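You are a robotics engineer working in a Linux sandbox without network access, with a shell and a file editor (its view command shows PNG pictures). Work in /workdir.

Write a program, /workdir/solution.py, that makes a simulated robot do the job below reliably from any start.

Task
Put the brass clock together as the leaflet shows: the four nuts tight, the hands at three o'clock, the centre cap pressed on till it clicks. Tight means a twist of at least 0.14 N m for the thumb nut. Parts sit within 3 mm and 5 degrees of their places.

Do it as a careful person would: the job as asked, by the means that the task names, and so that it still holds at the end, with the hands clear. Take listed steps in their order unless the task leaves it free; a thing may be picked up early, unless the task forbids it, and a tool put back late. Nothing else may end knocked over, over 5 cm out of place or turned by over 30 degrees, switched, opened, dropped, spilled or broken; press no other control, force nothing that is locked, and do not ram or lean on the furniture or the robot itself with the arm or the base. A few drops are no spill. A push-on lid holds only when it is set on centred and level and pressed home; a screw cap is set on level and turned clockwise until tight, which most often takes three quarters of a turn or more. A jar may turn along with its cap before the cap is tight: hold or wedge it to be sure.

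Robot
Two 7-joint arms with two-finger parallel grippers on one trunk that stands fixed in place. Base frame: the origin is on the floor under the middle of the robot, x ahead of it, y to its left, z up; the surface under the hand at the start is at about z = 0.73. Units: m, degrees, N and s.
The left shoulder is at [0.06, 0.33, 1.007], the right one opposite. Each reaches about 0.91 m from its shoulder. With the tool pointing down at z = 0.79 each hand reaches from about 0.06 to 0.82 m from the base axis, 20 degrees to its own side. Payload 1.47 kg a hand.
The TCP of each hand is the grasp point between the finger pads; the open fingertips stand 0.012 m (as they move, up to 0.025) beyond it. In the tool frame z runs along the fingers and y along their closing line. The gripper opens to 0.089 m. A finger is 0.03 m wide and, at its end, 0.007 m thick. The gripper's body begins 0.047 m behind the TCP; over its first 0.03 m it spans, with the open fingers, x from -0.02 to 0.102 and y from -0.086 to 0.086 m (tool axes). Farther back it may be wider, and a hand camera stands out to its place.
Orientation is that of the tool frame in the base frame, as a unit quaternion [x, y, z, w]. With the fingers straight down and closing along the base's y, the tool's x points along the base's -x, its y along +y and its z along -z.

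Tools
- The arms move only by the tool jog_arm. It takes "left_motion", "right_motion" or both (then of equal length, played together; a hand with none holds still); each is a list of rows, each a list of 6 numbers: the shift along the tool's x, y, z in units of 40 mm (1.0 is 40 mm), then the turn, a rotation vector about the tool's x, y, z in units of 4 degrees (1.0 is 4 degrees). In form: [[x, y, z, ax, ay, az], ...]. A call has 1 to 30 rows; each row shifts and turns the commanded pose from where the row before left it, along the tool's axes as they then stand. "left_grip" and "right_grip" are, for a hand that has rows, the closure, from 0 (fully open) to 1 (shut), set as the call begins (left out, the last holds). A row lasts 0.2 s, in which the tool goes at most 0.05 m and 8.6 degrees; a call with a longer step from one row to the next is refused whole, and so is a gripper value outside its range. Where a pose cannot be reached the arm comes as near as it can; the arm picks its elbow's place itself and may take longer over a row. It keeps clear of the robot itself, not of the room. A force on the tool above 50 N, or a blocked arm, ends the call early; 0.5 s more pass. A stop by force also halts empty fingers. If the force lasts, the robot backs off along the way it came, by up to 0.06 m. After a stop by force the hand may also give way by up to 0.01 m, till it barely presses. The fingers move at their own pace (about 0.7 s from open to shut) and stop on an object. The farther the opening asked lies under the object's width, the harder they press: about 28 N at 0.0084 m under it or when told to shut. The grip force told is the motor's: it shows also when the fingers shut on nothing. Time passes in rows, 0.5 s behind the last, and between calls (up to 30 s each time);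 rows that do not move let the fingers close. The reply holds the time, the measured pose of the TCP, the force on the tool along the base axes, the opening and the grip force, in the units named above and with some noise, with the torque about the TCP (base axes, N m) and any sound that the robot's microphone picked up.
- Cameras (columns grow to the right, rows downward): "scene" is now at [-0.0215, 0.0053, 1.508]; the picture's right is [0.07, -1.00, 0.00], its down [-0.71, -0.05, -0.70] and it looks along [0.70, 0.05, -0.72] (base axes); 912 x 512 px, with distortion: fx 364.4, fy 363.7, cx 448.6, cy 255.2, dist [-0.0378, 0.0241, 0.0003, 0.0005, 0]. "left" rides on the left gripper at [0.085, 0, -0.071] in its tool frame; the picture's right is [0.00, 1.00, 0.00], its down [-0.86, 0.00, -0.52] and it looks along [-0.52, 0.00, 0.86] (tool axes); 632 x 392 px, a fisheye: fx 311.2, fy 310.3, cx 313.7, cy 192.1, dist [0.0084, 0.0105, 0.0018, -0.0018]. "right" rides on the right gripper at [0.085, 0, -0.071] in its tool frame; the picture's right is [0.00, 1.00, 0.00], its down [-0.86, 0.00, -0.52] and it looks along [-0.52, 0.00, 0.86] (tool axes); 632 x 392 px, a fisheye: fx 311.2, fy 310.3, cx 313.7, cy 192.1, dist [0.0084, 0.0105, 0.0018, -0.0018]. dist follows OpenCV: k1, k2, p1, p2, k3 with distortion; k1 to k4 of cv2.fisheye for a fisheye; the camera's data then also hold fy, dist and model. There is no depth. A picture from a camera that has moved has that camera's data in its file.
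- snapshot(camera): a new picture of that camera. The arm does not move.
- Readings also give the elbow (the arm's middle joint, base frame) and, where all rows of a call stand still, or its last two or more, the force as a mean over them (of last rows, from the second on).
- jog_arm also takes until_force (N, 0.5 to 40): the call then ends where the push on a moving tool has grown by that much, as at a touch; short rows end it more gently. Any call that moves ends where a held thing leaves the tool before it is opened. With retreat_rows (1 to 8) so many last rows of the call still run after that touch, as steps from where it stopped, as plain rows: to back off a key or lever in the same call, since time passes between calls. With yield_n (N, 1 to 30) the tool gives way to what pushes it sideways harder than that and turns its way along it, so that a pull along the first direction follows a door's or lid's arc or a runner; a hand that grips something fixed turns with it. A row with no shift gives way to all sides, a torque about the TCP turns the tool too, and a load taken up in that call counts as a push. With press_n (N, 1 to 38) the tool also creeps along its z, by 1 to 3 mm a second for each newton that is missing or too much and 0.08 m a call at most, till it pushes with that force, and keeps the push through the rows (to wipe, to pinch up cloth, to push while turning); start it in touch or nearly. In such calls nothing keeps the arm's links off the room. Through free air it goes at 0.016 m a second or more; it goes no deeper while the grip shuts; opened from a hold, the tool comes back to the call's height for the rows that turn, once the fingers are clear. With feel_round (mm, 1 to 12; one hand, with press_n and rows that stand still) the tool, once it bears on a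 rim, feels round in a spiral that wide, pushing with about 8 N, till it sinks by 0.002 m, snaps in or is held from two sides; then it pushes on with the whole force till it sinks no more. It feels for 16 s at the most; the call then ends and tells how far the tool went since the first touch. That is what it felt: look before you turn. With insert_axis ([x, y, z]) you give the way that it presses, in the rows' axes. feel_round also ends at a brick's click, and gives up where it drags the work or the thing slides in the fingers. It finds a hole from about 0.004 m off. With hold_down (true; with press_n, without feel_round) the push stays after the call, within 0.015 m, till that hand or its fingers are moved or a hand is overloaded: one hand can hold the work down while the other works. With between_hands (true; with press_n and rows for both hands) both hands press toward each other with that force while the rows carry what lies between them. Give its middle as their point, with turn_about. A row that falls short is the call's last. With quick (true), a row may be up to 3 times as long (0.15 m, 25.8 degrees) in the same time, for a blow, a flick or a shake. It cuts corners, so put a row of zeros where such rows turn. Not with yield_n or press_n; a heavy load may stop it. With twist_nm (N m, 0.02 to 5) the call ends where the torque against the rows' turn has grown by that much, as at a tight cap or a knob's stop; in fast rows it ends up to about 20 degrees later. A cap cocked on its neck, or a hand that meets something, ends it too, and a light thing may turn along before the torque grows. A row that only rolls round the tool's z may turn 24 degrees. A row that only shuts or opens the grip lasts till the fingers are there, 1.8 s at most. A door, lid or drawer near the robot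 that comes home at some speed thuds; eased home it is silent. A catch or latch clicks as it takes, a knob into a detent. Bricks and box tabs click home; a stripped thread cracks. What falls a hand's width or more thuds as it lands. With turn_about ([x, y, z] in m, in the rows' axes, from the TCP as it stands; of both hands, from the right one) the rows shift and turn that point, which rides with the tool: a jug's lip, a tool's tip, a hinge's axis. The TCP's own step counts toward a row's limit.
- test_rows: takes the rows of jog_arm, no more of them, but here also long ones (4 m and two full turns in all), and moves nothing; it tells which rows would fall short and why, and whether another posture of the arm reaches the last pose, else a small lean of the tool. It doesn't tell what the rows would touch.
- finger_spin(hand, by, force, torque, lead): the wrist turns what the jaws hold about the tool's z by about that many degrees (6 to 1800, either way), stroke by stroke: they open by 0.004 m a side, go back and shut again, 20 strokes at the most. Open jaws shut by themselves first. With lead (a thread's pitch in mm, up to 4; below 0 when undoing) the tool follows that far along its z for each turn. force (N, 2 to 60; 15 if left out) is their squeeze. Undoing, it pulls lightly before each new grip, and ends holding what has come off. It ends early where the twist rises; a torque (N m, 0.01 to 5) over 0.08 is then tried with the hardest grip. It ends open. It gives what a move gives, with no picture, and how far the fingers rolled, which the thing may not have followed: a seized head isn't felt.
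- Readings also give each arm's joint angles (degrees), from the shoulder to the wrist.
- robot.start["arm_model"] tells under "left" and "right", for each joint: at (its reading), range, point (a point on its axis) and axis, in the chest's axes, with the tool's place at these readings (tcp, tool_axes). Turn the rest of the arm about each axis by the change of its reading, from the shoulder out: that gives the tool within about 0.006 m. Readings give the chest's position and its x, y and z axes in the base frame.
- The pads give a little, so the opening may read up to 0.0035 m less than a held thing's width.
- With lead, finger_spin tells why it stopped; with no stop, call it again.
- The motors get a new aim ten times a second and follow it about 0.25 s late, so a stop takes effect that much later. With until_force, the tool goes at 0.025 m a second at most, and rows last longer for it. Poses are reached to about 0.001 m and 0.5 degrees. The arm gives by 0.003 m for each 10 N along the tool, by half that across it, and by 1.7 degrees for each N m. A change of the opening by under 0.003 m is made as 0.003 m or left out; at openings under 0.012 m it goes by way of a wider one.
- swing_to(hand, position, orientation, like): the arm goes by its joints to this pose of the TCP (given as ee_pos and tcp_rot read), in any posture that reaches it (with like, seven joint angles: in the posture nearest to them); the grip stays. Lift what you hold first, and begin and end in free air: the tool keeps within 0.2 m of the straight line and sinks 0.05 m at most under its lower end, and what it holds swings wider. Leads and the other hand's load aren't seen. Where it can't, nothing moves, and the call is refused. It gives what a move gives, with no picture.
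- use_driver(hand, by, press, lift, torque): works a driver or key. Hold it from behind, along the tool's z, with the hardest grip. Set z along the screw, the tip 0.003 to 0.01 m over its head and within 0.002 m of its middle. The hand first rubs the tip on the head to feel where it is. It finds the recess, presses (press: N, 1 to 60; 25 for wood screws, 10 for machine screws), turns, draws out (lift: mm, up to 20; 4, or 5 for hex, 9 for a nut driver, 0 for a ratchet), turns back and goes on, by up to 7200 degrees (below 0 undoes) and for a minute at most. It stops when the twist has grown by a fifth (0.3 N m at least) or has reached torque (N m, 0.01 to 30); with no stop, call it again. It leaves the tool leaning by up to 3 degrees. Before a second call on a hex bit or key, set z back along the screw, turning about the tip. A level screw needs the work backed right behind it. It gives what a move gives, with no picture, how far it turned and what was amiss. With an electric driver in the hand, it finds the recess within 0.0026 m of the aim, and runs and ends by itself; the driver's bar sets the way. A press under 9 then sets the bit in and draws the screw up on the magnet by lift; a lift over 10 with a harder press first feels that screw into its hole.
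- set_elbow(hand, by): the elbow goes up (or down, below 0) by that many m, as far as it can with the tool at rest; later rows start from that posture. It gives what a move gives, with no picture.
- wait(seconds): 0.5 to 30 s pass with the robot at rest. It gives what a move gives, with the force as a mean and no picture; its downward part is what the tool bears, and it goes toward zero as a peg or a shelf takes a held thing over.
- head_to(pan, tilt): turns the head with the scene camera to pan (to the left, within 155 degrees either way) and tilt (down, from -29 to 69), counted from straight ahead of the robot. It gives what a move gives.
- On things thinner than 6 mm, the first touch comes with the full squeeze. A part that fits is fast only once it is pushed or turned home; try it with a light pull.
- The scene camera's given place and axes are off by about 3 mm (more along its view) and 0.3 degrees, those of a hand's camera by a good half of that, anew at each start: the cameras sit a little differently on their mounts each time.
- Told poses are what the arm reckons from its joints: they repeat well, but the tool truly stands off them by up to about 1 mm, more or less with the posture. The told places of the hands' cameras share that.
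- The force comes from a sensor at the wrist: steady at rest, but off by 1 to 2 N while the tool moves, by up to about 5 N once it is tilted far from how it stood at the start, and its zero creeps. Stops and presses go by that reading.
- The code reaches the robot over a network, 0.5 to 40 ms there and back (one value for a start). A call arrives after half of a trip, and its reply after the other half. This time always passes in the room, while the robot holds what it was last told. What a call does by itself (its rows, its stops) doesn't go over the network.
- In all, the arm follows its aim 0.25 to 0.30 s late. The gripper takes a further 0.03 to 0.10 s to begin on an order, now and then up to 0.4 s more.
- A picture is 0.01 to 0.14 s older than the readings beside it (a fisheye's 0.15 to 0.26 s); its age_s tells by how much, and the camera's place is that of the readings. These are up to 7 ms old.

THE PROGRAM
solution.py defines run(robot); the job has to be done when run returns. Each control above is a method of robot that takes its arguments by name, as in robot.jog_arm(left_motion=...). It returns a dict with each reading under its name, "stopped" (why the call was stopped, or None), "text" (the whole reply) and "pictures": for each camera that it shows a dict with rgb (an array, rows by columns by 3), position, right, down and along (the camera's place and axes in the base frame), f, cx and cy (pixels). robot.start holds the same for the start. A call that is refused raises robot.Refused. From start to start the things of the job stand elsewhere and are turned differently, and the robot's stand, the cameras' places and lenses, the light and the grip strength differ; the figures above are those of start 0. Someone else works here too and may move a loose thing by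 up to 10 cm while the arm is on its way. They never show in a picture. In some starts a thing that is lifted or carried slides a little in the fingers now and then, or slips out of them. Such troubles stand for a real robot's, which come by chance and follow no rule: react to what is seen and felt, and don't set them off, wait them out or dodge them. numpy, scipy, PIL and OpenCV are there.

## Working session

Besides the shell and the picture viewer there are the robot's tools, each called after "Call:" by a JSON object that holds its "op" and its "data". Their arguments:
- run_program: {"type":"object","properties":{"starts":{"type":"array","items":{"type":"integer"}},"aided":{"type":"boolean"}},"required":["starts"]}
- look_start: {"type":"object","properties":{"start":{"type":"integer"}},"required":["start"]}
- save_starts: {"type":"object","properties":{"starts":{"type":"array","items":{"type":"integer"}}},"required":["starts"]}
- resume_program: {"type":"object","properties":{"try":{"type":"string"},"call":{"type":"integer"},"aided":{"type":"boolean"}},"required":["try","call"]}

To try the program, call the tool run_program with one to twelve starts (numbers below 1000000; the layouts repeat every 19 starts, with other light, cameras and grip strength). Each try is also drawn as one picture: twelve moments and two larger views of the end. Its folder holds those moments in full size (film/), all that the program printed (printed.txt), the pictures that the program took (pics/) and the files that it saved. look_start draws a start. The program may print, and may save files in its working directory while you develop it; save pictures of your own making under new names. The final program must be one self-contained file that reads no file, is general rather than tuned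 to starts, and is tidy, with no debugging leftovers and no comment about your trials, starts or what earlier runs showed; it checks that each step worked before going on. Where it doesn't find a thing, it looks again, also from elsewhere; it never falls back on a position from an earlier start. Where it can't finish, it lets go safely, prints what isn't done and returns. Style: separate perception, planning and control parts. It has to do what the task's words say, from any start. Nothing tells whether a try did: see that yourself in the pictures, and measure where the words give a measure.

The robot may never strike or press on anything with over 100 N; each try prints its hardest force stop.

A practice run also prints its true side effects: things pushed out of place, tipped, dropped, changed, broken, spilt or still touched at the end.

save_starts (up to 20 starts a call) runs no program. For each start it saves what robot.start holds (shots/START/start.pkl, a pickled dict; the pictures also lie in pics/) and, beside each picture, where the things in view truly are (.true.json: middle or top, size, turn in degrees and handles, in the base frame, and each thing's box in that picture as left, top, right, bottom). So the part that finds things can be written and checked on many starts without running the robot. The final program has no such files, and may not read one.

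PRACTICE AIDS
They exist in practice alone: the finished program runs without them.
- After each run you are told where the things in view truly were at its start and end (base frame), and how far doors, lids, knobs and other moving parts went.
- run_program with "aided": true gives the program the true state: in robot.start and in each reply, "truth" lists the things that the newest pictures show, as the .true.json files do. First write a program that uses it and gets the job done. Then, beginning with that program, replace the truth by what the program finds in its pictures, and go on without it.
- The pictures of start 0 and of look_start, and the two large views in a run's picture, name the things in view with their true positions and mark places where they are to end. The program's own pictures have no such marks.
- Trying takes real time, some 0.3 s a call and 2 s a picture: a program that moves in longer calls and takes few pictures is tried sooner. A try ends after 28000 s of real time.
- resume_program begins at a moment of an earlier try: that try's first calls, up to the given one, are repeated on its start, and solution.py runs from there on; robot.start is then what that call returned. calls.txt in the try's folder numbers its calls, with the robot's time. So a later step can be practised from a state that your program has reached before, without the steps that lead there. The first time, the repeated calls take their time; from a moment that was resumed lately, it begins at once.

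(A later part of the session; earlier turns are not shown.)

```bash
cd /workdir; cat dev/src/e_planning.py
```

```text
# =============================================================================
# Planning
# =============================================================================

SHOULDERS = {"left": np.array([60.0, 330.0, 1007.0]), "right": np.array([60.0, -330.0, 1007.0])}
HEADROOM, SIDE_ROOM = 16.0, 10.0                          # kept free under and beside what is carried
SAFE_Z = TABLE_Z + BACK_HEIGHT + CENTRE_TIP + HEADROOM    # nothing on the bench stands this high
SWING_Z = SAFE_Z + 150                                    # from here a move by the joints stays over that
LEAN_LIMITS = (-45, 65)                                   # between these the wrist turns a fallen part
CAMERA_AT = np.array([85.0, 0.0, -70.5])


def tool_axes(yaw, lean=0.0):
    """Fingers down, the camera's side toward `yaw`, the fingertips leaning that way."""
    return turn([0, 0, yaw]) @ turn([0, -lean, 0]) @ np.diag([1.0, -1.0, -1.0])


def lean_of(tool):
    return float(np.degrees(np.arctan2(tool[2, 0], -tool[2, 2])))


def spare_reach(side, tool):
    """How much farther the arm could stretch with the tool at this pose."""
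    axis = tool[:3, 2]
    flange = tool[:3, 3] - 247 * axis - SHOULDERS[side]
    along = flange @ axis
    return 640 - float(np.hypot(along, norm(flange - along * axis) - 76))


def upright_reach(side, point):
    """The spare reach of that arm with an upright tool over the point."""
    return spare_reach(side, frame(tool_axes(0), [*point[:2], SAFE_Z + 35]))


def within_reach(side, tool):
    """The pose, drawn toward that arm's shoulder as far as the arm needs."""
    inward = -heading(bearing(tool[:3, 3] - SHOULDERS[side]))
    poses = (shifted(tool, step * inward) for step in range(0, 300, 3))
    return next((pose for pose in poses if spare_reach(side, pose) > 0), tool)


def best_placed(point):
    """The arm that reaches the point most easily."""
    return max(SHOULDERS, key=lambda side: upright_reach(side, point))


def wrist_roll(side, tool):
    return wrap(bearing(tool[:3, 0]) - bearing(tool[:3, 3] - SHOULDERS[side]))


def grasp_pose(grip, spot, lean):
    """The tool's pose in the part's frame, with the pads' section through the held band centred on the spot."""
    x, y, yaw = spot
    axes, depth = tool_axes(yaw, lean), grip.depth + dict(zip(grip.leans, grip.deeper)).get(lean, 0.0)
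    slope = np.tan(np.radians(lean))
    ahead = min(depth / max(slope, 1e-6), PAD_WIDTH * np.hypot(1, slope) - depth * slope)
    corner = np.array([x, y, grip.height - depth]) - heading(yaw) * (ahead - depth * slope) / 2
    return frame(axes, corner + axes[:, 0] * PAD_WIDTH / 2 - axes[:, 2] * fingertip(grip.width))


def travel_height(tool, load=None):
    """The TCP's height at which the gripper and a held (shape, pose on the tool) pass over everything."""
    hanging = 0.0 if load is None else -float((apply(load[1], load[0].cloud) @ tool[2, :3]).min())
    return SAFE_Z + max(overhang(tool), hanging)


def rise_over(pose, boxes, points):
    """How far boxes in the frame of the pose must rise to pass over the points with room to spare."""
    up = np.where(np.abs(pose[2, :3]) < 1e-6, 1e-6, pose[2, :3])
    local = apply(inverse(pose), points)[:, None]
    first, second = (local - boxes[:, 0] + SIDE_ROOM) / up, (local - boxes[:, 1] - SIDE_ROOM) / up
    enter, leave = np.minimum(first, second).max(-1), np.maximum(first, second).min(-1)
    return leave[enter < leave].max(initial=-np.inf) + HEADROOM - SIDE_ROOM


def carrying_way(bench, part, tools, opening, arrival):
    """The tool poses, raised as far as the gripper and the held part need to pass over things, and to the arrival."""
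    def least_height(tool):
        over_all = travel_height(tool, (part.shape, part.place))
        near = points[norm(points[:, :2] - tool[:2, 3]) < 150 + 330 * norm(tool[:2, 2])]
        rise = max(rise_over(tool, gripper_boxes(opening), near), rise_over(tool @ part.place, own_box, near))
        return np.clip(tool[2, 3] + rise, over_all - SAFE_Z + TABLE_Z + HEADROOM, over_all)

    points = np.concatenate([thing.cloud for thing in bench.things if thing is not part])
    own_box = np.array([[part.shape.cloud.min(0), part.shape.cloud.max(0)]])
    heights = np.maximum.accumulate([tools[0][2, 3], *map(least_height, tools), arrival])[2:]
    ramp = 20.0 * np.arange(len(heights))
    heights = np.maximum.accumulate((heights - ramp)[::-1])[::-1] + ramp
    return list(map(at_height, tools, heights))


def viewing_pose(axes, point, height, off_fingers=17.0):
    """The tool pose at that height whose camera sees the point that many degrees off the fingers' direction."""
    ray = axes @ [-np.sin(np.radians(off_fingers)), 0, np.cos(np.radians(off_fingers))]
    camera = axes @ CAMERA_AT
    return frame(axes, point - ray * (point[2] - height - camera[2]) / ray[2] - camera)


def crowding(tool, opening, surroundings):
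    """A cost for how near the gripper comes to things on its way down to the pose; infinite if it would touch."""
    cost, lowest = 0.0, lowest_point(tool)
    for shape, pose in surroundings:
        cloud = apply(pose, shape.cloud)
        cloud = cloud[cloud[:, 2] > lowest - 8]
        if len(cloud):
            swept = np.concatenate([cloud - rise * UP for rise in (0, 12, 24, 40)])
            nearest = clearance(tool, opening, swept[swept[:, 2] > lowest - 8])
            if nearest < 0.8:
                return np.inf
            cost += (8 - nearest) ** 2 / 8
    return cost


def stance_cost(side, tool, opening, surroundings, load=None):
    """The cost of bringing that arm's tool down to the pose."""
    raised = at_height(tool, max(tool[2, 3], travel_height(tool, load)))
    reach, roll = min(spare_reach(side, tool), spare_reach(side, raised)), abs(wrist_roll(side, tool))
    if reach < 0 or roll > 140:
        return np.inf
    return max(0.0, 20 - reach) / 10 + roll / 30 + crowding(tool, opening, surroundings)


def plan_stance(tools, opening, surroundings):
    """The easiest (side, tool pose) among the poses, or None."""
    stances = [(side, tool) for side in SHOULDERS for tool in tools]
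    costs = [stance_cost(side, tool, opening, surroundings) for side, tool in stances]
    return stances[np.argmin(costs)] if np.isfinite(min(costs)) else None


@dataclass
class Transfer:
    """How to take and carry a part."""
    side: str
    grasp: np.ndarray             # the tool's pose in the part's frame
    width: float                  # of the part between the pads
    opening: float                # of the jaws as they come down
    goal: np.ndarray = None       # the part's pose at the end


def plan_transfer(bench, part, goal, leans=None):
    """The cheapest way to carry the part to the goal, or None.  A round part may arrive at any turn."""
    def costs(side, pose, grasps):
        surroundings = bench.near(pose[:3, 3], 130, but=[part])
        return np.array([stance_cost(side, pose @ grasp, opening, surroundings, (part.shape, inverse(grasp)))
                         for grasp in grasps])

    best, best_cost, opening = None, np.inf, part.grip.width + JAW_ROOM
    for lean in leans or part.grip.leans:
        grasps = [grasp_pose(part.grip, spot, lean) for spot in part.grip.spots]
        for side in SHOULDERS:
            if 0.6 * lean >= best_cost:
                break
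            taking = costs(side, part.pose, grasps)
            setting = costs(side, goal, grasps) if np.isfinite(taking).any() else taking
            first, last = (np.argmin(taking + setting),) * 2 if part.keyed else (taking.argmin(), setting.argmin())
            cost = 0.6 * lean + taking[first] + setting[last]
            if cost < best_cost:
                end = goal @ grasps[last] @ inverse(grasps[first])
                best, best_cost = Transfer(side, grasps[first], part.grip.width, opening, end), cost
    return best


def righted(shape, grasp, lying):
    """The most nearly upright pose, resting over the origin, to which the wrist can turn a part held by that grasp.

    Where the grasp allows no such turn, the part keeps the tilt of the pose `lying`.
    """
    lean = lean_of(grasp)
    end = shape.resting(turn((np.clip(lean, *LEAN_LIMITS) - lean) * grasp[:3, 1]))
    return end if abs(grasp[2, 1]) < 0.5 and lowest_point(end @ grasp) > -4 else shape.resting(lying[:3, :3])


def fallen_grasps(bench, part, width, low, high, x=0.0, y=0.0):
    """Yields (cost, grasp) for the ways to take a fallen part across a round piece of it that has that width."""
    shape, tip, axis, aside = part.shape, fingertip(width), part.pose[:3, 2], part.pose[:3, :2] @ [x, y]
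    band = apply(part.pose, [x, y, 0] + np.arange(low + 0.5, high)[:, None] * UP)
    wider = apply(part.pose, shape.cloud[norm(shape.cloud[:, :2] - [x, y]) > width / 2 + 1.6])
    yaws = bearing(axis) + np.arange(0, 360, 20 if abs(axis[2]) > 0.93 else 180)
    for yaw, lean in product(yaws, range(LEAN_LIMITS[0], LEAN_LIMITS[1] + 1, 10)):
        axes = tool_axes(yaw, lean)
        axes = turn(np.degrees(np.cross(axis, axes[:, 1]) * (axis @ axes[:, 1]))) @ axes
        below = overhang(frame(axes, 0))
        for point, across, depth in product(band if part.flat else band[1::4], (-11, 0, 11), (3.5, 7, 12)):
            tool = frame(axes, point - axes @ [across, 0, tip - depth])
            grasp, held = inverse(part.pose) @ tool, apply(inverse(tool), band)
            overlap = np.sum((np.abs(held[:, 0]) < PAD_WIDTH / 2 - 2) & (held[:, 2] < tip - 2))
            if overlap < min(3, len(band)) or tool[2, 3] - below < bench.level_at(point) + 1.2:
                continue
            end, room = righted(shape, grasp, part.pose), clearance(tool, width, wider)
            over_table = lowest_point(end @ grasp)
            if room > 1.2 and over_table > -3:
                strain = (abs(lean - 10) + abs(lean_of(end @ grasp) - 10)) / 15
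                hold = (norm(point - aside - shape.middle(part.pose)) / 10 + (norm(aside) + aside @ axes[:, 2]) / 3
                        + max(0, 12 - overlap))
                yield tilt_of(end) / 2 + strain + hold + 2 * max(0, 3.5 - room) + 3 * max(0, 2 - over_table), grasp


def endwise_grasps(bench, part):
    """Yields (cost, grasp) for the ways to take a part on its side by its ends, which serve only to move it."""
    axis, middle = part.pose[:3, 2], part.shape.middle(part.pose)
    for side, lean, across in product((-90, 90), range(-30, 46, 15), (-9, 0, 9)):
        axes = tool_axes(bearing(axis) + side, lean)
        axes = turn(np.degrees(np.cross(axes[:, 1], axis)) * np.sign(axis @ axes[:, 1])) @ axes
        tool = frame(axes, middle - axes @ [across, 0, fingertip(part.shape.top) - 4])
        if abs(axis[2]) < 0.4 and lowest_point(tool) > bench.level_at(middle) + 1.2:
            yield 70 + abs(lean) / 15 + abs(across) / 5, inverse(part.pose) @ tool


def plate_grasps(bench, part):
    """Yields (cost, grasp) for the ways to take the front plate or the dial where it lies face up."""
    grips = [part.grip]
    if part.shape is FRONT_PLATE:
        spots = [(*radius * heading(at)[:2], at + way) for radius, at, way in PLATE_HOLDS]
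        grips = [replace(part.grip, spots=spots, depth=depth, leans=(22, 29, 35)) for depth in (4.5, 2.5, 1.0)]
    for grip in grips:
        for lean, spot in product(grip.leans, grip.spots):
            grasp = grasp_pose(grip, spot, lean)
            tool = part.pose @ grasp
            if lowest_point(tool) > bench.level_at(apply(part.pose, [*spot[:2], 0])) - 0.5:
                hold = norm(spot[:2]) / 5 + 2 * (part.grip.depth - grip.depth) + lean / 2 * (part.shape is DIAL)
                yield hold + (180 - tilt_of(tool)) / 5, grasp


def pick_up_ways(bench, part):
    """(cost, grasp, width) for the ways to take a fallen part: by its tube, across its rim, or the dial by a foot."""
    shape, grip = part.shape, part.grip
    if shape is FRONT_PLATE or (shape is DIAL and tilt_of(part.pose) < 45):
        return [(cost, grasp, grip.width) for cost, grasp in plate_grasps(bench, part)]
    rods = [(2 * rod.radius, rod.low, rod.high, *rod.centre[:2]) for rod in shape.solids if isinstance(rod, Rod)]
    if shape not in (DIAL, NUT, CAP):
        rims = [rod for rod in rods if rod[0] > 2 * max(shape.radius - 1, grip.width)]
        rods = [(grip.width, 0, shape.top), *rims]
    elif shape is not DIAL:
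        rods = [(grip.width, *max(rods)[1:])]
    return ([(cost, grasp, rod[0]) for rod in rods for cost, grasp in fallen_grasps(bench, part, *rod)]
            + [(cost, grasp, shape.top) for cost, grasp in endwise_grasps(bench, part) if not part.keyed])


def repetition_cost(part, tool):
    """A cost for reaching for a part again in a way that has not got it."""
    changes = [inverse(earlier) @ tool for earlier in part.reaches]
    return 4.0 * sum(norm(change[:3, 3]) < 12 and norm(turn_vector(change)) < 16 for change in changes)


def plan_pick_up(bench, part):
    """The cheapest way to take a fallen part so that it can be stood up, or the front plate put on; or None."""
    shape, wide = part.shape, [] if part.flat else [(3, min(2 * part.shape.radius + 10, FULL_OPENING))]
    options = [(cost + extra, grasp, width, opening) for cost, grasp, width in pick_up_ways(bench, part)
               for extra, opening in ((0, width + 10), (6, width + 5), *wide)]
    best, best_cost, ends = None, np.inf, [(part.pose, bench.near(part.pose[:3, 3], 330))]
    if part is bench.front:
        ends.append((bench.seat_of(part), bench.near(bench.clock.pose[:3, 3], 130, but=[part])))
    for (cost, grasp, width, opening), side in product(sorted(options, key=lambda option: option[0]), SHOULDERS):
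        if cost > best_cost:
            break
        cost += sum(stance_cost(side, pose @ grasp, opening, surroundings, (shape, inverse(grasp)))
                    for pose, surroundings in ends)
        cost += repetition_cost(part, part.pose @ grasp)
        if cost < best_cost:
            best, best_cost = Transfer(side, grasp, width, opening), cost
    return best


def sweeps(bench, part, points):
    """Yields (cost, tool pose, shift) for the shut fingertips to move a part away from the points.

    They push it from behind, or else drag it by its top.
    """
    def room_at(point):
        return min(outlines.query(point[:2])[0], part.shape.radius + 25) + min(solids.query(point)[0], 30) / 2

    cloud, middle = part.cloud, part.shape.middle(part.pose)
    solids, outlines = cKDTree(points[points[:, 2] > cloud[:, 2].min() + 2]), cKDTree(points[:, :2])
    squeeze = min(solids.query(middle)[0], part.shape.radius) - 2
    top = cloud[cloud[:, 2] > cloud[:, 2].max() - 1].mean(0)
    for way, length in product(range(0, 360, 8), (12, 25, 45, 70)):
        track = middle + np.arange(4, length + 1, 4)[:, None] * heading(way)
        gain = room_at(track[-1]) - room_at(middle)
        if gain > 3 and solids.query(track)[0].min() > squeeze and bench.table.from_edge(track[-1]) > 45:
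            behind = middle - heading(way) * (((middle - cloud) @ heading(way)).max() + 13)
            starts = [(0, behind, yaw) for yaw in (90, -90)] + [(12, top, yaw) for yaw in range(0, 360, 30)]
            for (extra, tip, yaw), lean in product(starts, (0, 25, 45, -25, -45)):
                axes = tool_axes(way + yaw, lean)
                tool = frame(axes, tip - 2.5 * UP - axes @ [-np.sign(lean) * PAD_WIDTH / 2, 0, fingertip(0)])
                cost = extra - gain + length / 10 + abs(lean - 5) / 15 + repetition_cost(part, tool)
                yield cost, tool, length * heading(way)


def plan_sweep(bench, part):
    """The best (side, tool pose, shift) with which to move a part into the open; or None."""
    surroundings = bench.near(part.pose[:3, 3], 200, but=[part])
    points = np.concatenate([thing.cloud for thing in bench.things if thing is not part])
    for (_, tool, shift), side in product(sorted(sweeps(bench, part, points), key=lambda sweep: sweep[0]), SHOULDERS):
        if all(np.isfinite(stance_cost(side, shifted(tool, share * shift), 0, surroundings))
               for share in np.linspace(0, 1, 8)):
            return side, tool, shift
    return None


def tool_for(part, goal):
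    """The tool's pose that brings the held part to the goal.  A round part keeps its present turn."""
    return (goal if part.keyed else upright(*goal[:3, 3], yaw_of(part.pose))) @ inverse(part.place)


def descent(start, end, slow_at, fast=4.5):
    """Heights from start down to end, a millimetre apart near the given ones."""
    heights = [start]
    while heights[-1] > end + 0.05:
        room = min(heights[-1] - z - 2.5 if heights[-1] > z - 2.5 else np.inf for z in slow_at + [end])
        heights.append(max(end, heights[-1] - np.clip(room, 1.0, fast)))
    return heights[1:]


def footprint(thing):
    """Points that outline the thing from above."""
    return thing.cloud[:, :2]


def clock_clearance(poses, obstacles):
    """The least distance from the back plate's outline, at any of the poses, to the obstacle points."""
    outline = BACK_PLATE.solids[0].figure
    return min(outline((obstacles - pose[:2, 3]) @ pose[:2, :2]).min() for pose in poses)


def between(start, end, step=8.0):
    """Upright poses along the straight way from one to the other."""
    swing = wrap(yaw_of(end) - yaw_of(start))
    shares = np.linspace(0, 1, int(max(gap(start, end), 1.7 * abs(swing)) / step) + 2)
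    return [upright(*(start[:3, 3] + share * (end - start)[:3, 3]), yaw_of(start) + share * swing) for share in shares]


def reach_shortage(clock):
    """How far the arms are from reaching every part of a clock there with an upright tool and room to spare."""
    studs = apply(clock, np.pad(STUDS, ((0, 0), (0, 1))))
    spares = [upright_reach(best_placed(stud), stud) for stud in studs]
    spares += [upright_reach(side, clock[:3, 3]) for side in SHOULDERS] + [upright_reach("right", studs[1])]
    return sum(max(0.0, 25 - value) + 10 * max(0.0, -value) for value in spares)


def plan_work_spot(bench):
    """Poses that lead the back plate to where the arms can work on it best."""
    start = bench.clock.pose
    obstacles = np.concatenate([footprint(thing) for thing in bench.things
                                if thing.carrier is None and thing not in (bench.clock, bench.cap)])
    obstacles = obstacles[norm(obstacles - (start[:2, 3] - [90, 0])) < 330]
    rim = BACK_PLATE.solids[0].rim
    squeeze = min(6.0, clock_clearance([start], obstacles) - 1)
    spots = []
    for x in np.arange(560, 760, 8.0):
        for y in np.arange(-100, 200, 8.0):
            for yaw in (-20, -10, 0, 10, 20):
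                spot = upright(x, y, start[2, 3], yaw)
                room = min(clock_clearance([spot], obstacles), bench.table.from_edge(apply(spot, rim)).min() + 5)
                if room > 8:
                    spots.append((reach_shortage(spot) + 2 * max(0.0, 20 - room) + abs(yaw) / 2 + gap(spot, start) / 20,
                                  spot))
    spots.sort(key=lambda entry: entry[0])
    for _, spot in spots[:150]:
        middle = between(start, spot)[len(between(start, spot)) // 2]
        for way in [[spot]] + [[shifted(middle, [0, aside, 0]), spot] for aside in (15, -15, 30, -30, 50, -50)]:
            poses = [pose for a, b in zip([start] + way, way) for pose in between(a, b)]
            if clock_clearance(poses, obstacles) > squeeze:
                return way
    return []


def plan_parking(bench, part, avoid, sides):
    """Bare spots on the table for the part, the best first: clear of the points to avoid, in reach of those arms."""
    points = np.stack(np.meshgrid(np.arange(500, 800, 10.0), np.arange(-550, 600, 10.0), [TABLE_Z]), -1).reshape(-1, 3)
    taken = cKDTree(np.concatenate([avoid] + [footprint(thing) for thing in bench.things if thing is not part]))
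    room = np.min([bench.table.room(points), bench.table.from_edge(points) - 12, taken.query(points[:, :2])[0]], axis=0)
    room -= part.shape.radius
    for index in np.argsort(norm(points - part.pose[:3, 3]) + 20 * np.maximum(0, 30 - room)):
        if room[index] > 8 and max(upright_reach(side, points[index]) for side in sides) > 5:
            yield upright(*points[index], yaw_of(part.pose))


def toppling_cost(side, pose, surroundings):
    """A cost for how a part would lie that topples from this pose.

    It is best across the arm's way, its top a little toward the robot, with room for the hand to come at that end.
    """
    lie = bearing(pose[:3, 2])
    tools = [frame(tool_axes(way + 180, LEAN_LIMITS[1]), pose[:3, 3] + 60 * heading(way) + 22 * UP)
             for way in (lie - 12, lie + 12)]
    return (abs(abs(wrap(lie - bearing(pose[:3, 3] - SHOULDERS[side]))) - 115) / 6
            + sum(min(crowding(tool, 30, surroundings), 10.0) for tool in tools))


def plan_setting_down(bench, part, avoid):
    """The pose in which a held part is best set on the table, clear of the points to avoid; or None."""
    def cost(goal):
        setting = stance_cost(side, goal @ grasp, part.release_opening, surroundings, (part.shape, part.place))
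        if tilt_of(goal) < 5 or setting == np.inf:
            return setting
        return setting + toppling_cost(side, goal, surroundings) + max(0.0, 50 - spare_reach(side, goal @ grasp)) / 3

    side, grasp = part.carrier.side, inverse(part.place)
    stance = righted(part.shape, grasp, part.former_pose)
    for limit in (9, 30):
        for spot in islice(plan_parking(bench, part, avoid, [side]), 0, 200, 5):
            surroundings = bench.near(spot[:3, 3], 330, but=[part])
            goal = min((upright(*spot[:3, 3], yaw) @ stance for yaw in range(-180, 180, 15)), key=cost)
            if cost(goal) < limit:
                return goal
    return None
```

```bash
cd /workdir; cat dev/src/g_job.py
```

```text
# =============================================================================
# The job: finding things, handling them, and the leaflet's steps
# =============================================================================

# The least share of a thing's edges that must be borne out for it to count as seen:
GLIMPSED = 0.3                    # from afar, or half hidden
FOUND = 0.45                      # among other parts
CLEAR = 0.55                      # by itself, from close over it
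PLAIN = 0.75                      # a flat part that may lie anyhow

NUT_TORQUE = 0.2                  # N m
TRIES = 14


class Lookout:
    """Finds the things and keeps the bench's picture of them true."""
    SURVEY_SPOTS = (("left", (560, 80, 970)), ("left", (550, 300, 970)), ("right", (560, -250, 970)))

    def __init__(self, rig):
        self.rig, self.bench, self.overviews = rig, rig.bench, 0

    def overview(self):
        """Pictures that together show the whole table; from other spots each time."""
        shift = ([0, 0, 0], [-50, -40, 0], [-50, 40, 0])[self.overviews % 3]
        self.overviews += 1
        views = [self.rig.look_ahead(self.rig.arms[side], np.add(spot, shift)) for side, spot in self.SURVEY_SPOTS]
        self.bench.table = TableTop(views)
        return views

    def survey(self):
        """Looks over the whole table and finds every loose thing on it."""
        bench, views, taken = self.bench, self.overview(), []
        for thing in (*bench.trays, bench.clock, bench.front, bench.dial, bench.cap):
            level, riders = thing.pose[2, 3], bench.riders(thing)
            fit = locate(thing, riders, views, np.r_[BENCH_MIDDLE, level], BENCH_RADIUS,
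                         free_places(bench.table, thing, taken))
            note("survey", thing.name, fit)  #dev
            if fit.support < GLIMPSED:
                raise Setback(f"the {thing.name} is not to be seen")
            thing.put(at_height(fit.pose, level))
            if thing is bench.front:
                bench.stand.put(thing.pose)
                riders = [bench.stand]
            taken += [footprint(found) for found in (thing, *riders)]

    def find(self, thing):
        """Looks for a thing that is not where it was: twice near there, and after that all over the table."""
        bench, tray = self.bench, thing.carrier
        thing.misses.append(thing.pose)
        last_seen = thing.misses[0][:3, 3]
        views = self.overview()
        views.append(self.rig.look_ahead(self.rig.arms[best_placed(last_seen)],
                                         [np.clip(last_seen[0] - 130, 440, 640), last_seen[1], 910]))
        if tray in bench.trays:
            fit = self.seek(tray, views, tray.pose[:3, 3], 130)
            if fit.support > CLEAR and gap(fit.pose, tray.pose) > 6:
                return tray.put(fit.pose)
        middle, span = (last_seen[:2], 130) if len(thing.misses) < 3 else (BENCH_MIDDLE, BENCH_RADIUS)
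        surfaces = [(None, TABLE_Z + thing.base)]
        if thing in bench.parts and thing is not bench.front:
            surfaces += [(tray, tray.pose[2, 3]) for tray in bench.trays]
        fits = [(self.seek(thing, views, np.r_[middle, level], span, tray), tray) for tray, level in surfaces]
        fit, tray = max(fits, key=lambda entry: entry[0].support)
        note("find", thing.name, *[f for f, _ in fits], "was", thing.pose)  #dev
        doubtful = thing.fallen or fit.support < CLEAR or len(thing.misses) > 1
        if doubtful and thing in bench.parts and self.find_fallen(thing, fit):
            return
        if fit.support > (CLEAR if thing in bench.parts else GLIMPSED):
            thing.put(fit.pose, tray)
            thing.fallen = False

    def find_fallen(self, part, standing):
        """Looks for a part that may have fallen over; `standing` is its best fit if not.  Tells whether it was seen."""
        tries = len(part.misses)
        if standing.support > CLEAR and tries % 2:
            fit, _ = self.examine(part, standing.pose[:3, 3], 150, standing.pose)
        else:
            fit, _ = self.examine(part, part.misses[0][:3, 3] + (tries > 2) * 150 * heading(70 * tries), 150)
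        if fit.support < GLIMPSED:
            return False
        fit, views = self.examine(part, part.shape.middle(fit.pose), 25, fit.pose)
        elsewhere = max(PLAIN if part.flat and tries < 4 else CLEAR, standing.support - 0.1)
        if fit.support < (CLEAR if gap(fit.pose, standing.pose) < 25 else elsewhere):
            return False
        pose = right_way_round(part, fit.pose, views, self.bench.near(fit.pose[:3, 3], 125, but=[part]))
        level = self.bench.level_at(part.shape.middle(pose))
        height = level if abs(pose[2, 3] - level) < 5 else pose[2, 3]
        part.fallen = part is self.bench.front or tilt_of(pose) > (4 if part.shape is DIAL else 11 if part.flat else 8)
        pose = shifted(pose, np.clip(self.bench.depth_of(part.shape, pose) - 1.5, 0, 3) * UP)
        part.put(pose if part.fallen else upright(*pose[:2, 3], height, yaw_of(pose)))
        note("  found", part.name, part.pose)  #dev
        return True

    def examine(self, part, point, span, *guesses):
        """The likeliest fit, at any tilt, of a part within the span of the point, and the three views it rests on."""
        bench, arm = self.bench, self.rig.arms[best_placed(point)]
        ahead, point = bearing(point - SHOULDERS[arm.side]), np.r_[point[:2], max(point[2], TABLE_Z + 20)]
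        views = [self.rig.look_at(arm, tool_axes(ahead + yaw, lean), point, FULL_OPENING, off_fingers).shadeless()
                 for yaw, lean, off_fingers in ((-70, 0, 25), (70, 0, 25), (0, 35, 18))]
        others = bench.near(point, span + 100, but=[part, bench.stand])
        fits = [refine_fallen(part, guess, views, others) for guess in guesses]
        if part is bench.front:
            fit = max(fits + locate_leaning_plate(part, views, point, span, others), key=lambda fit: fit.support)
        else:
            fits += [fit for level in sorted({TABLE_Z, *(level for _, level in bench.tops())})
                     for fit in locate_fallen(part, views, np.r_[point[:2], level], span,
                                              landing_places(bench, part, level), others)]
            fit = likeliest_fallen(bench, part, fits, views, others) if fits else Fit(part.pose, 0.0, 0)
        note("  examined", part.name, fit, "middle", part.shape.middle(fit.pose), "heading %.0f" % bearing(fit.pose[:3, 2]))  #dev
        return fit, views

    def seek(self, thing, views, centre, span, tray=None):
        """The likeliest place for the thing on a tray, or on the table, that no other thing takes up."""
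        bench, riders = self.bench, self.bench.riders(thing)
        own = [thing, tray, *riders] + [bench.stand] * (thing is bench.front)
        taken = [footprint(other) for other in bench.things if other not in own and not isinstance(other.carrier, Arm)]
        taken += [pose[None, :2, 3] for pose in thing.misses[1:]]
        fit = locate(thing, riders, views, centre, span, free_places(bench.table, thing, taken, tray))
        return replace(fit, pose=at_height(fit.pose, centre[2]))

    def calibrate(self, side):
        """Finds how the camera sits on the hand, by rolling it over the back plate."""
        arm, clock, views = self.rig.arms[side], self.bench.clock, []
        for lean in (0, 6, 12, 18, 24, 30):
            axes = tool_axes(bearing(clock.pose[:3, 3] - SHOULDERS[side]), lean)
            tool = frame(axes, clock.pose[:3, 3] + axes[:, 2] * (SAFE_Z + 30 - clock.pose[2, 3]) / axes[2, 2])
            if spare_reach(side, tool) > 5:
                break
        self.rig.travel(arm, tool, FULL_OPENING)
        for roll in (120, -240, 120):
            arm.roll(roll)
            views.append(arm.look())
        for view in views:
            view.tool = view.told @ inverse(arm.mount)
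        fix, fits = calibrate(views, clock)
        note("calibrated", side, fix[:3, 3], turn_vector(fix), *fits)  #dev
        if min(fit.support for fit in fits) < FOUND:
            raise Missing(clock)
        arm.fix, arm.calibrated = fix, True
        clock.put(fits[-1].pose)

    def find_clock(self, views):
        """Measures the clock's pose in the views, the newest last."""
        bench, clock = self.bench, self.bench.clock
        marks = [part for part in (bench.front, bench.dial) if part.carrier is clock]
        others = bench.fitted(but=marks)
        whole = replace(clock,
                        shape=Shape(Placed(BACK_PLATE, np.eye(4)), *(Placed(part.shape, part.place) for part in marks)))
        fit = sight(whole, views[-1], 12, others)
        if len(views) > 1 and gap(fit.pose, clock.pose) < 2:
            fit = refine(whole.shape, at_height(fit.pose, clock.pose[2, 3]), views, level_freedom(clock, 0.4), others,
                         reaches=(1.5,))
            fit = refine(whole.shape, fit.pose, views[-1:], [1, 1, 0, 0, 0, 1], others, reaches=(1.5,))
        note("  clock", fit, (fit.pose - clock.pose)[:3, 3])  #dev
        if fit.support < FOUND:
            raise Missing(clock)
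        clock.put(upright(*fit.pose[:2, 3], TABLE_Z + BACK_HEIGHT, yaw_of(fit.pose)))
        clock.misses.clear()

    def views_of(self, part, yaws=(0, 45, -45)):
        """Views of a part on the clock, from one side after another; the clock's pose is renewed with each."""
        for yaw in yaws:
            if yaw is None:
                view = self.rig.look(self.rig.arm_over(part))
            else:
                arm = self.rig.arm_over(part) or self.rig.arms[best_placed(part.pose[:3, 3])]
                view = self.rig.look_at(arm, tool_axes(yaw), part.pose[:3, 3], FULL_OPENING)
            self.find_clock([view])
            yield view

    def check_seat(self, part, leeway=None):
        """Makes sure that the part is down on its seat.  One that has caught higher up is to be taken again."""
        for view in self.views_of(part, [None] * bool(self.rig.arm_over(part)) + [0, 45, -45]):
            fit = sight_on_seat(part, view, self.bench.fitted(but=[part]))
            note("  seated", fit.support, fit.count, inverse(part.pose) @ fit.pose)  #dev
            if fit.support > GLIMPSED and abs(fit.pose[2, 3] - part.pose[2, 3]) < (leeway or part.leeway):
                return
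        if fit.support > CLEAR and part not in self.bench.nuts:
            part.put(fit.pose)
            raise Setback(f"the {part.name} has caught over its seat")
        raise Missing(part)

    def measure_turns(self, parts, yaws):
        """Measures how far the parts are turned on their pins."""
        for view in self.views_of(parts[0], yaws):
            fits = [sight_turn(part, view, self.bench.fitted(but=[part])) for part in parts]
            for part, fit in zip(parts, fits):  #dev
                note("  turn", part.name, fit.support, fit.count, inverse(self.bench.seat_of(part)) @ fit.pose)  #dev
            if min(fit.support for fit in fits) > FOUND:
                for part, fit in zip(parts, fits):
                    part.place = upright(*part.seat[:3, 3], yaw_of(inverse(self.bench.clock.pose) @ fit.pose))
                return
        raise Setback(f"the {parts[0].name} is not to be seen")

    def follow_in_jaws(self, part, view):
        """Follows a held part that has slid."""
        arm = part.carrier
        part.put(arm.pose @ inverse(view.tool) @ sight_in_jaws(part, view).pose, arm)


class Handler:
    """Takes things, carries them and sets them down."""

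    def __init__(self, rig, lookout):
        self.rig, self.bench, self.lookout = rig, rig.bench, lookout

    def take(self, part, plan):
        """Picks the part up as planned."""
        if plan is None:
            raise Missing(part) if part.misses else Setback(f"no arm can carry the {part.name}")
        arm, others, tool = self.rig.arms[plan.side], self.bench.surroundings(part), part.pose @ plan.grasp
        resting, axes = part.pose[2, 3], tool_axes(bearing(tool[:3, 0]), np.clip(lean_of(tool), 0, 40))
        overhead = self.rig.look_at(arm, axes, part.shape.middle(part.pose), plan.opening + 20,
                                    17 + part.shape.radius / 8)
        fit = sight(part, overhead, 12, others)
        note("take", part.name, plan.side, "yaw %.0f lean %.0f" % (bearing(tool[:3, 0]), lean_of(tool)), fit, (fit.pose - part.pose)[:3, 3])  #dev
        if fit.support < (FOUND if part.fallen else CLEAR):
            raise Missing(part)
        turned = part.keyed and norm(turn_vector(inverse(part.pose) @ fit.pose)) > 20
        part.put(at_height(fit.pose, resting), part.carrier)
        part.misses.clear()
        if turned:
            raise Setback(f"the {part.name} has been turned")
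        tool = part.pose @ plan.grasp
        self.rig.reach_down(arm, tool, plan.opening, part.cloud[:, 2].max(), part if part.fallen else None)
        arm.set_jaws(0)
        gripped = arm.look()
        fit = sight(part, gripped, 6, others)
        if not part.fallen:
            fit = refine(part.shape, at_height(fit.pose, (fit.pose[2, 3] + resting) / 2), [gripped],
                         [1, 1, 0, 0, 0, part.keyed], others, reaches=(1.5,))
        note("  gripped", "w %.1f" % arm.opening, "off", apply(inverse(tool), arm.pose[:3, 3]), "F", arm.force, fit, "moved", (fit.pose - part.pose)[:3, 3])  #dev
        part.origin, part.girth, part.clarity = (part.carrier, part.place), plan.width, fit.support
        if not part.is_held_by(arm.opening) or (fit.support < GLIMPSED and not (part.fallen and part.flat)):
            raise Missing(part)
        arm.aim = arm.pose
        part.put(fit.pose, arm)
        note("  in hand", apply(part.place, [0, 0, part.grip.height]), "plan", apply(inverse(plan.grasp), [0, 0, part.grip.height]))  #dev

    def let_go(self, arm, part, pose, carrier):
        part.put(pose, carrier)
        arm.set_jaws(part.release_opening)
        if part.fallen and part.flat:
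            arm.move(arm.aim @ upright(0, 0, -45), pace=5.0)
        arm.move(shifted(arm.aim, (part.grip.depth + part.shape.top - part.grip.height + 8) * UP), pace=8.0)
        self.rig.rise(arm)

    def set_on_table(self, part, goal):
        arm, tool = part.carrier, goal @ inverse(part.place)
        arm.move(shifted(tool, min(12.0, arm.aim[2, 3] - tool[2, 3]) * UP), pace=15.0)
        arm.feel_down(np.arange(arm.aim[2, 3] - 1, tool[2, 3] - 8, -1.0))
        note("  set down", (arm.pose - tool)[:3, 3], arm.force, "lean %.0f" % lean_of(tool), goal)  #dev
        self.let_go(arm, part, goal, None)

    def carry_to_table(self, part, goal):
        note("park", goal)  #dev
        self.rig.carry(part.carrier, goal @ inverse(part.place))
        self.set_on_table(part, goal)

    def move_off(self, part, avoid, sides=tuple(SHOULDERS)):
        """Takes a standing part by its usual grip to a bare spot.  Tells whether there was a way to do so."""
        spots = islice(plan_parking(self.bench, part, avoid, sides), 0, 60, 5)
< truncated lines 263-332 >
...nch.seat_of(part)
        leans = (0,) if part in bench.nuts else None
        plan = plan_transfer(bench, part, seat, leans)
        if part is bench.front and (part.fallen or plan is None):
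            self.pick_up(part)
            part.fallen = False
            return self.rig.rise(part.carrier, pace=5.0)
        if plan is None:
            self.put_aside(part, footprint(bench.clock), [best_placed(seat[:3, 3])])
            plan = plan_transfer(bench, part, seat, leans)
        self.take(part, plan)
        part.seat = inverse(bench.clock.pose) @ plan.goal

    def bring_to_pin(self, part):
        """Brings the part to just over its pin, and lines the two up by sight."""
        if part.fallen and part is not self.bench.front:
            self.stand_up(part, footprint(self.bench.clock))
        if not isinstance(part.carrier, Arm):
            self.fetch(part)
        arm, seat = part.carrier, self.bench.seat_of(part)
        self.rig.carry(arm, shifted(seat, (part.gates[0] + HEADROOM) * UP) @ inverse(part.place))
        views = [self.rig.look(arm)]
        tool = self.line_up(part, views)
        arm.move(at_height(tool, arm.aim[2, 3]), pace=15.0)
        arm.move(shifted(tool, min(part.gates[0] + 12, arm.aim[2, 3] - tool[2, 3]) * UP), pace=10.0)
        tool = self.line_up(part, views + [self.rig.look(arm)])
        arm.home_in(shifted(tool, (part.gates[0] + 2.5) * UP), 7.0)

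    def line_up(self, part, views):
        """The tool's pose with the held part on its seat, as the views show the two."""
        self.lookout.follow_in_jaws(part, views[-1])
        views[-1].load = self.rig.load_of(part.carrier)
        self.lookout.find_clock(views)
        return tool_for(part, self.bench.seat_of(part))

    def height_left(self, part):
        return part.pose[2, 3] - self.bench.seat_of(part)[2, 3]

    def sink(self, part, force):
        """Lowers the held part till it is pushed back with that force.  Gives its height over the seat."""
        arm = part.carrier
        floor = arm.pose[2, 3] - self.height_left(part)
        arm.feel_down(descent(arm.aim[2, 3], floor - 2 - force / 2, [floor + gate for gate in (0, *part.gates)]), force)
        note("  sink", force, (part.pose - self.bench.seat_of(part))[:3, 3], "F", arm.force)  #dev
        return self.height_left(part)

    def lower_on(self, part):
        """Lowers the held part to its seat: lightly, then firmly, and where it has caught, feeling round."""
        slack = min(min(part.gates) - 1.5, 5.0)
        for radius in (2.5, 2.5, 4.0, None):
            if self.sink(part, 3.0) < min(slack, 1.5) or self.sink(part, 8.0) < slack:
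                return
            self.lookout.follow_in_jaws(part, self.rig.look(part.carrier))
            if self.height_left(part) < slack:
                return
            if radius:
                part.carrier.feel_round(radius)
                slack = max(slack, 1.5)
                note("  FEEL", (part.pose - self.bench.seat_of(part))[:3, 3], part.carrier.force)  #dev
        raise Setback(f"the {part.name} does not go on")

    def start_thread(self, nut):
        """Turns the held nut back on its stud, then forward under a light push, till the thread has taken."""
        arm = nut.carrier
        for number in range(4):
            if self.sink(nut, 3.0) > THREAD_LENGTH + 1 and self.sink(nut, 8.0) > THREAD_LENGTH + 1 and number:
                arm.feel_round(2.5)
            arm.roll(-155 - arm.wound)
            start = arm.aim  #dev
            jammed = arm.roll(310, twist_nm=0.1, press_n=4)
            fast = not jammed and arm.held_fast()
            note("  thread", jammed, fast, (arm.pose - start)[:3, 3], arm.force, arm.wound)  #dev
            if fast:
                return
            arm.roll(-155 - arm.wound)
            arm.move(shifted(arm.aim, 2 * UP))
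            arm.roll(-arm.wound)
        raise Setback(f"the thread of {nut.name} does not take")

    def run_down(self, arm, height, opening):
        """Spins the nut between the jaws home.  Tells whether it bore the torque, with the fingers off the plate."""
        for _ in range(6):
            stopped = arm.spin_home(1080, NUT_TORQUE, THREAD_PITCH)
            note("  spin", arm.pose[2, 3] - height, arm.force, arm.wound, arm.opening, arm.reply["text"].split("\n")[-3:])  #dev
            if arm.pose[2, 3] < height - 3:
                arm.set_jaws(opening)
                arm.move(at_height(arm.aim, height + 1))
            elif "torque" in stopped:
                return True
        return False

    def stand_over(self, part, tools, opening):
        """Chooses among tool poses in the part's frame, and looks there.  Gives the arm and the pose."""
        stance = plan_stance([part.pose @ tool for tool in tools], opening,
                             self.bench.near(part.pose[:3, 3], 130, but=[part]))
        if stance is None:
            raise Setback(f"no arm reaches the {part.name}")
        arm, tool = self.rig.arms[stance[0]], inverse(part.pose) @ stance[1]
        self.lookout.find_clock([self.rig.look_at(arm, stance[1][:3, :3], part.pose[:3, 3], opening + 20)])
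        return arm, part.pose @ tool

    def lead(self, part):
        """Turns a part on its pin to where it should point: the anchor by its tube, a hand loosely by its blade."""
        handle, loose = part.handle, part in self.bench.hands
        arm, tool = self.stand_over(part, [grasp_pose(handle, spot, lean) for spot in handle.spots
                                           for lean in handle.leans], 20)
        self.rig.reach_down(arm, tool, 20, part.pose[2, 3] + (2 if loose else part.shape.top))
        arm.set_jaws(handle.width + 1.2 if loose else 0)
        swing = yaw_of(inverse(part.place) @ part.seat)
        swing += 0.8 * np.sign(swing) * loose
        arm.follow([nudged(arm.aim, [0, 0, 0, 0, 0, share * swing], part.pose)
                    for share in np.linspace(0, 1, int(abs(swing) / 2) + 3)], until_force=4.0)
        note("  led", swing, arm.opening, arm.force, arm.reply["stopped"])  #dev
        arm.set_jaws(handle.width + 8)
        part.place = part.seat
        self.rig.rise(arm)

    def free_hands(self):
        """After a setback: lifts both hands clear.  Gives a part that has slipped out and must be sought, if any."""
        sought = None
        for arm in self.rig.arms.values():
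            arm.rest()
            arm.trust_reading()
            part = self.rig.held_by(arm)
            if part is not None and not part.is_held_by(arm.opening):
                note("LOST", part.name, part.pose)  #dev
                sought = None if self.guess_fall(part) else part
                arm.look()  #dev
            elif part is self.bench.clock:
                self.set_on_table(part, upright(*part.pose[:2, 3], TABLE_Z + part.base, yaw_of(part.pose)))
            if self.rig.held_by(arm) is None and arm.aim[2, 3] < SAFE_Z + 20:
                arm.set_jaws(min(arm.opening + JAW_ROOM, FULL_OPENING))
            self.rig.rise(arm, pace=6.0)
        return sought

    def guess_fall(self, part):
        """Reckons where a part that slipped out has come down.  Tells whether that is likely on a peg or its pin."""
        lost = part.pose
        part.carrier, part.place = part.origin
        if part.seat is not None and gap(lost, self.bench.seat_of(part)) < 4:
            part.carrier, part.place = self.bench.clock, part.seat
            return True
        if gap(lost, part.pose) > 8:
            part.put(upright(*lost[:2, 3], TABLE_Z + part.base, yaw_of(lost)))
        elif lost[2, 3] < part.pose[2, 3] + 45 and not part.flat and not part.fallen:
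            return True
        part.fallen = part in self.bench.parts
        return False


class Clockmaker:
    """The leaflet's steps.  Each checks its outcome, and may be begun anew after a setback."""

    def __init__(self, robot):
        self.robot, self.bench = robot, Bench()
        self.rig = Rig(robot, self.bench)
        self.lookout = Lookout(self.rig)
        self.handler = Handler(self.rig, self.lookout)
        self.clicks_before_cap = 0

    def bring_clock_near(self):
        """Moves the back plate to where both arms reach all of it; first the cap, if that lies in the way."""
        bench, clock = self.bench, self.bench.clock
        way = plan_work_spot(bench)
        note("way", *way)  #dev
        if not way:
            return
        poses = [pose for a, b in zip([clock.pose] + way, way) for pose in between(a, b)]
        if isinstance(bench.cap.carrier, Arm) or clock_clearance(poses, footprint(bench.cap)) < 22:
            swept = np.concatenate([apply(pose, BACK_PLATE.cloud)[::5, :2] for pose in poses])
            (self.handler.stand_up if bench.cap.fallen else self.handler.put_aside)(bench.cap, swept)
        self.handler.take(clock, plan_transfer(bench, clock, way[-1]))
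        for pose in [clock.pose] + way:
            clock.carrier.move(shifted(pose, 4 * UP) @ inverse(clock.place), pace=10.0)
        self.handler.set_on_table(clock, way[-1])

    def put_on(self, part):
        if part.carrier is not self.bench.clock:
            self.handler.bring_to_pin(part)
            self.handler.lower_on(part)
            self.handler.let_go(part.carrier, part, self.bench.seat_of(part), self.bench.clock)
        self.lookout.check_seat(part)

    def screw_on(self, nut):
        handler, clock, opening = self.handler, self.bench.clock, nut.release_opening
        grasps = [grasp_pose(nut.grip, spot, 0) for spot in nut.grip.spots]
        height = (self.bench.seat_of(nut) @ grasps[0])[2, 3]
        if nut.carrier is clock:
            self.lookout.check_seat(nut, THREAD_LENGTH + 4)
            arm, tool = handler.stand_over(nut, grasps, opening)
            self.rig.reach_down(arm, shifted(tool, 3 * UP), opening, nut.pose[2, 3] + NUT.top + THREAD_LENGTH)
        else:
            handler.bring_to_pin(nut)
            handler.start_thread(nut)
            arm = nut.carrier
            nut.put(self.bench.seat_of(nut), clock)
            arm.set_jaws(opening)
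            arm.move(at_height(arm.aim, height + THREAD_LENGTH - 1.5))
        tight = handler.run_down(arm, height, opening)
        arm.set_jaws(opening)
        arm.roll(-arm.wound)
        handler.let_go(arm, nut, nut.pose, clock)
        if not tight:
            raise Setback(f"{nut.name} has not come tight")
        self.lookout.check_seat(nut)

    def point(self, parts, yaws):
        """Looks at parts that turn on their pins, and leads one that is off till all point as they should."""
        for allowance in np.linspace(1.7, 3.1, 8):
            self.lookout.measure_turns(parts, yaws)
            astray = [part for part in parts if abs(yaw_of(inverse(part.seat) @ part.place)) > allowance]
            if not astray:
                return
            self.handler.lead(astray[0])
        raise Setback(f"the {astray[0].name} does not stay as it is set")

    def press_cap_on(self):
        """Sets the cap on, and presses on its top with the shut fingertips, harder each time, till it clicks."""
        cap = self.bench.cap
        if cap.carrier is not self.bench.clock:
            self.clicks_before_cap = self.rig.clicks()
        self.put_on(cap)
        tools = [frame(tool_axes(yaw), (CAP.top + fingertip(0)) * UP) for yaw in range(-180, 180, 15)]
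        arm, tool = self.handler.stand_over(cap, tools, 0)
        arm.move(at_height(tool, arm.aim[2, 3]), 0)
        arm.home_in(shifted(tool, 8 * UP), 5.0)
        touched = arm.feel_down(np.arange(tool[2, 3] + 7, tool[2, 3] - 8, -1.0))
        note("  cap top", touched, (arm.pose - tool)[:3, 3])  #dev
        for force in (15, 25, 32, 38):
            if touched and not self.cap_has_clicked():
                arm.push(force)
        arm.move(shifted(arm.aim, 20 * UP), pace=8.0)
        if not self.cap_has_clicked():
            raise Setback("the cap has not clicked")

    def cap_has_clicked(self):
        return self.rig.clicks() > self.clicks_before_cap

    def set_hands(self):
        self.point(self.bench.hands, (-45, 0, 45))

    def check_face(self):
        """Sets right what pressing the cap may have shifted, and makes sure that the cap has stayed fast."""
        if not self.cap_has_clicked():
            self.press_cap_on()
        self.set_hands()
        if not self.cap_has_clicked():
            raise Setback("the cap has come loose")

    def clear_away(self):
        """Sets down whatever is still held and takes both hands away from the clock."""
        self.handler.free_hands()
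        self.handler.empty_hands()
        for arm in self.rig.arms.values():
            self.rig.withdraw(arm)

    def steps(self):
        bench = self.bench

        def fitting(*parts):
            return [(f"put on the {part.name}", partial(self.put_on, part)) for part in parts]

        return [("get the arms ready", self.rig.get_ready),
                ("find the parts", self.lookout.survey),
                ("calibrate the left camera", partial(self.lookout.calibrate, "left")),
                ("bring the back plate near", self.bring_clock_near),
                ("calibrate the right camera", partial(self.lookout.calibrate, "right")),
                *fitting(*bench.wheels, *bench.pillars),
                ("set the anchor straight", partial(self.point, [bench.anchor], (0, 45, -45))),
                *fitting(bench.front),
                *((f"screw on {nut.name}", partial(self.screw_on, nut)) for nut in bench.nuts),
                *fitting(bench.dial, bench.hour_wheel, *bench.hands),
                ("set the hands to three o'clock", self.set_hands),
                ("press the cap on", self.press_cap_on),
                ("check the hands and the cap", self.check_face)]

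    def attempt(self, step):
        """Does the step, mending what goes wrong.  Tells whether it was done."""
        trouble = None
        for _ in range(TRIES):
            try:
                if trouble is not None:
                    sought = self.handler.free_hands() or getattr(trouble, "thing", None)
                    if sought is not None:
                        self.lookout.find(sought)
                step()
                return True
            except (Setback, self.robot.Refused) as error:
                trouble = error
                print("Setback:", error)
                note("SETBACK", error)  #dev
        return False


def run(robot):
    robot = DevRobot(robot)  #dev
    maker = Clockmaker(robot)
    dev_restore(maker)  #dev
    undone = maker.steps()
    undone = dev_steps(maker, undone)  #dev
    try:
        while undone and maker.attempt(undone[0][1]):
            undone.pop(0)
    finally:
        cleared = maker.attempt(maker.clear_away)
        names = [name for name, _ in undone] + ["take the hands away"] * (not cleared)
        print("Not done: " + "; ".join(names) if names else "The clock is together.")
        note("END", names[:1])  #dev
```

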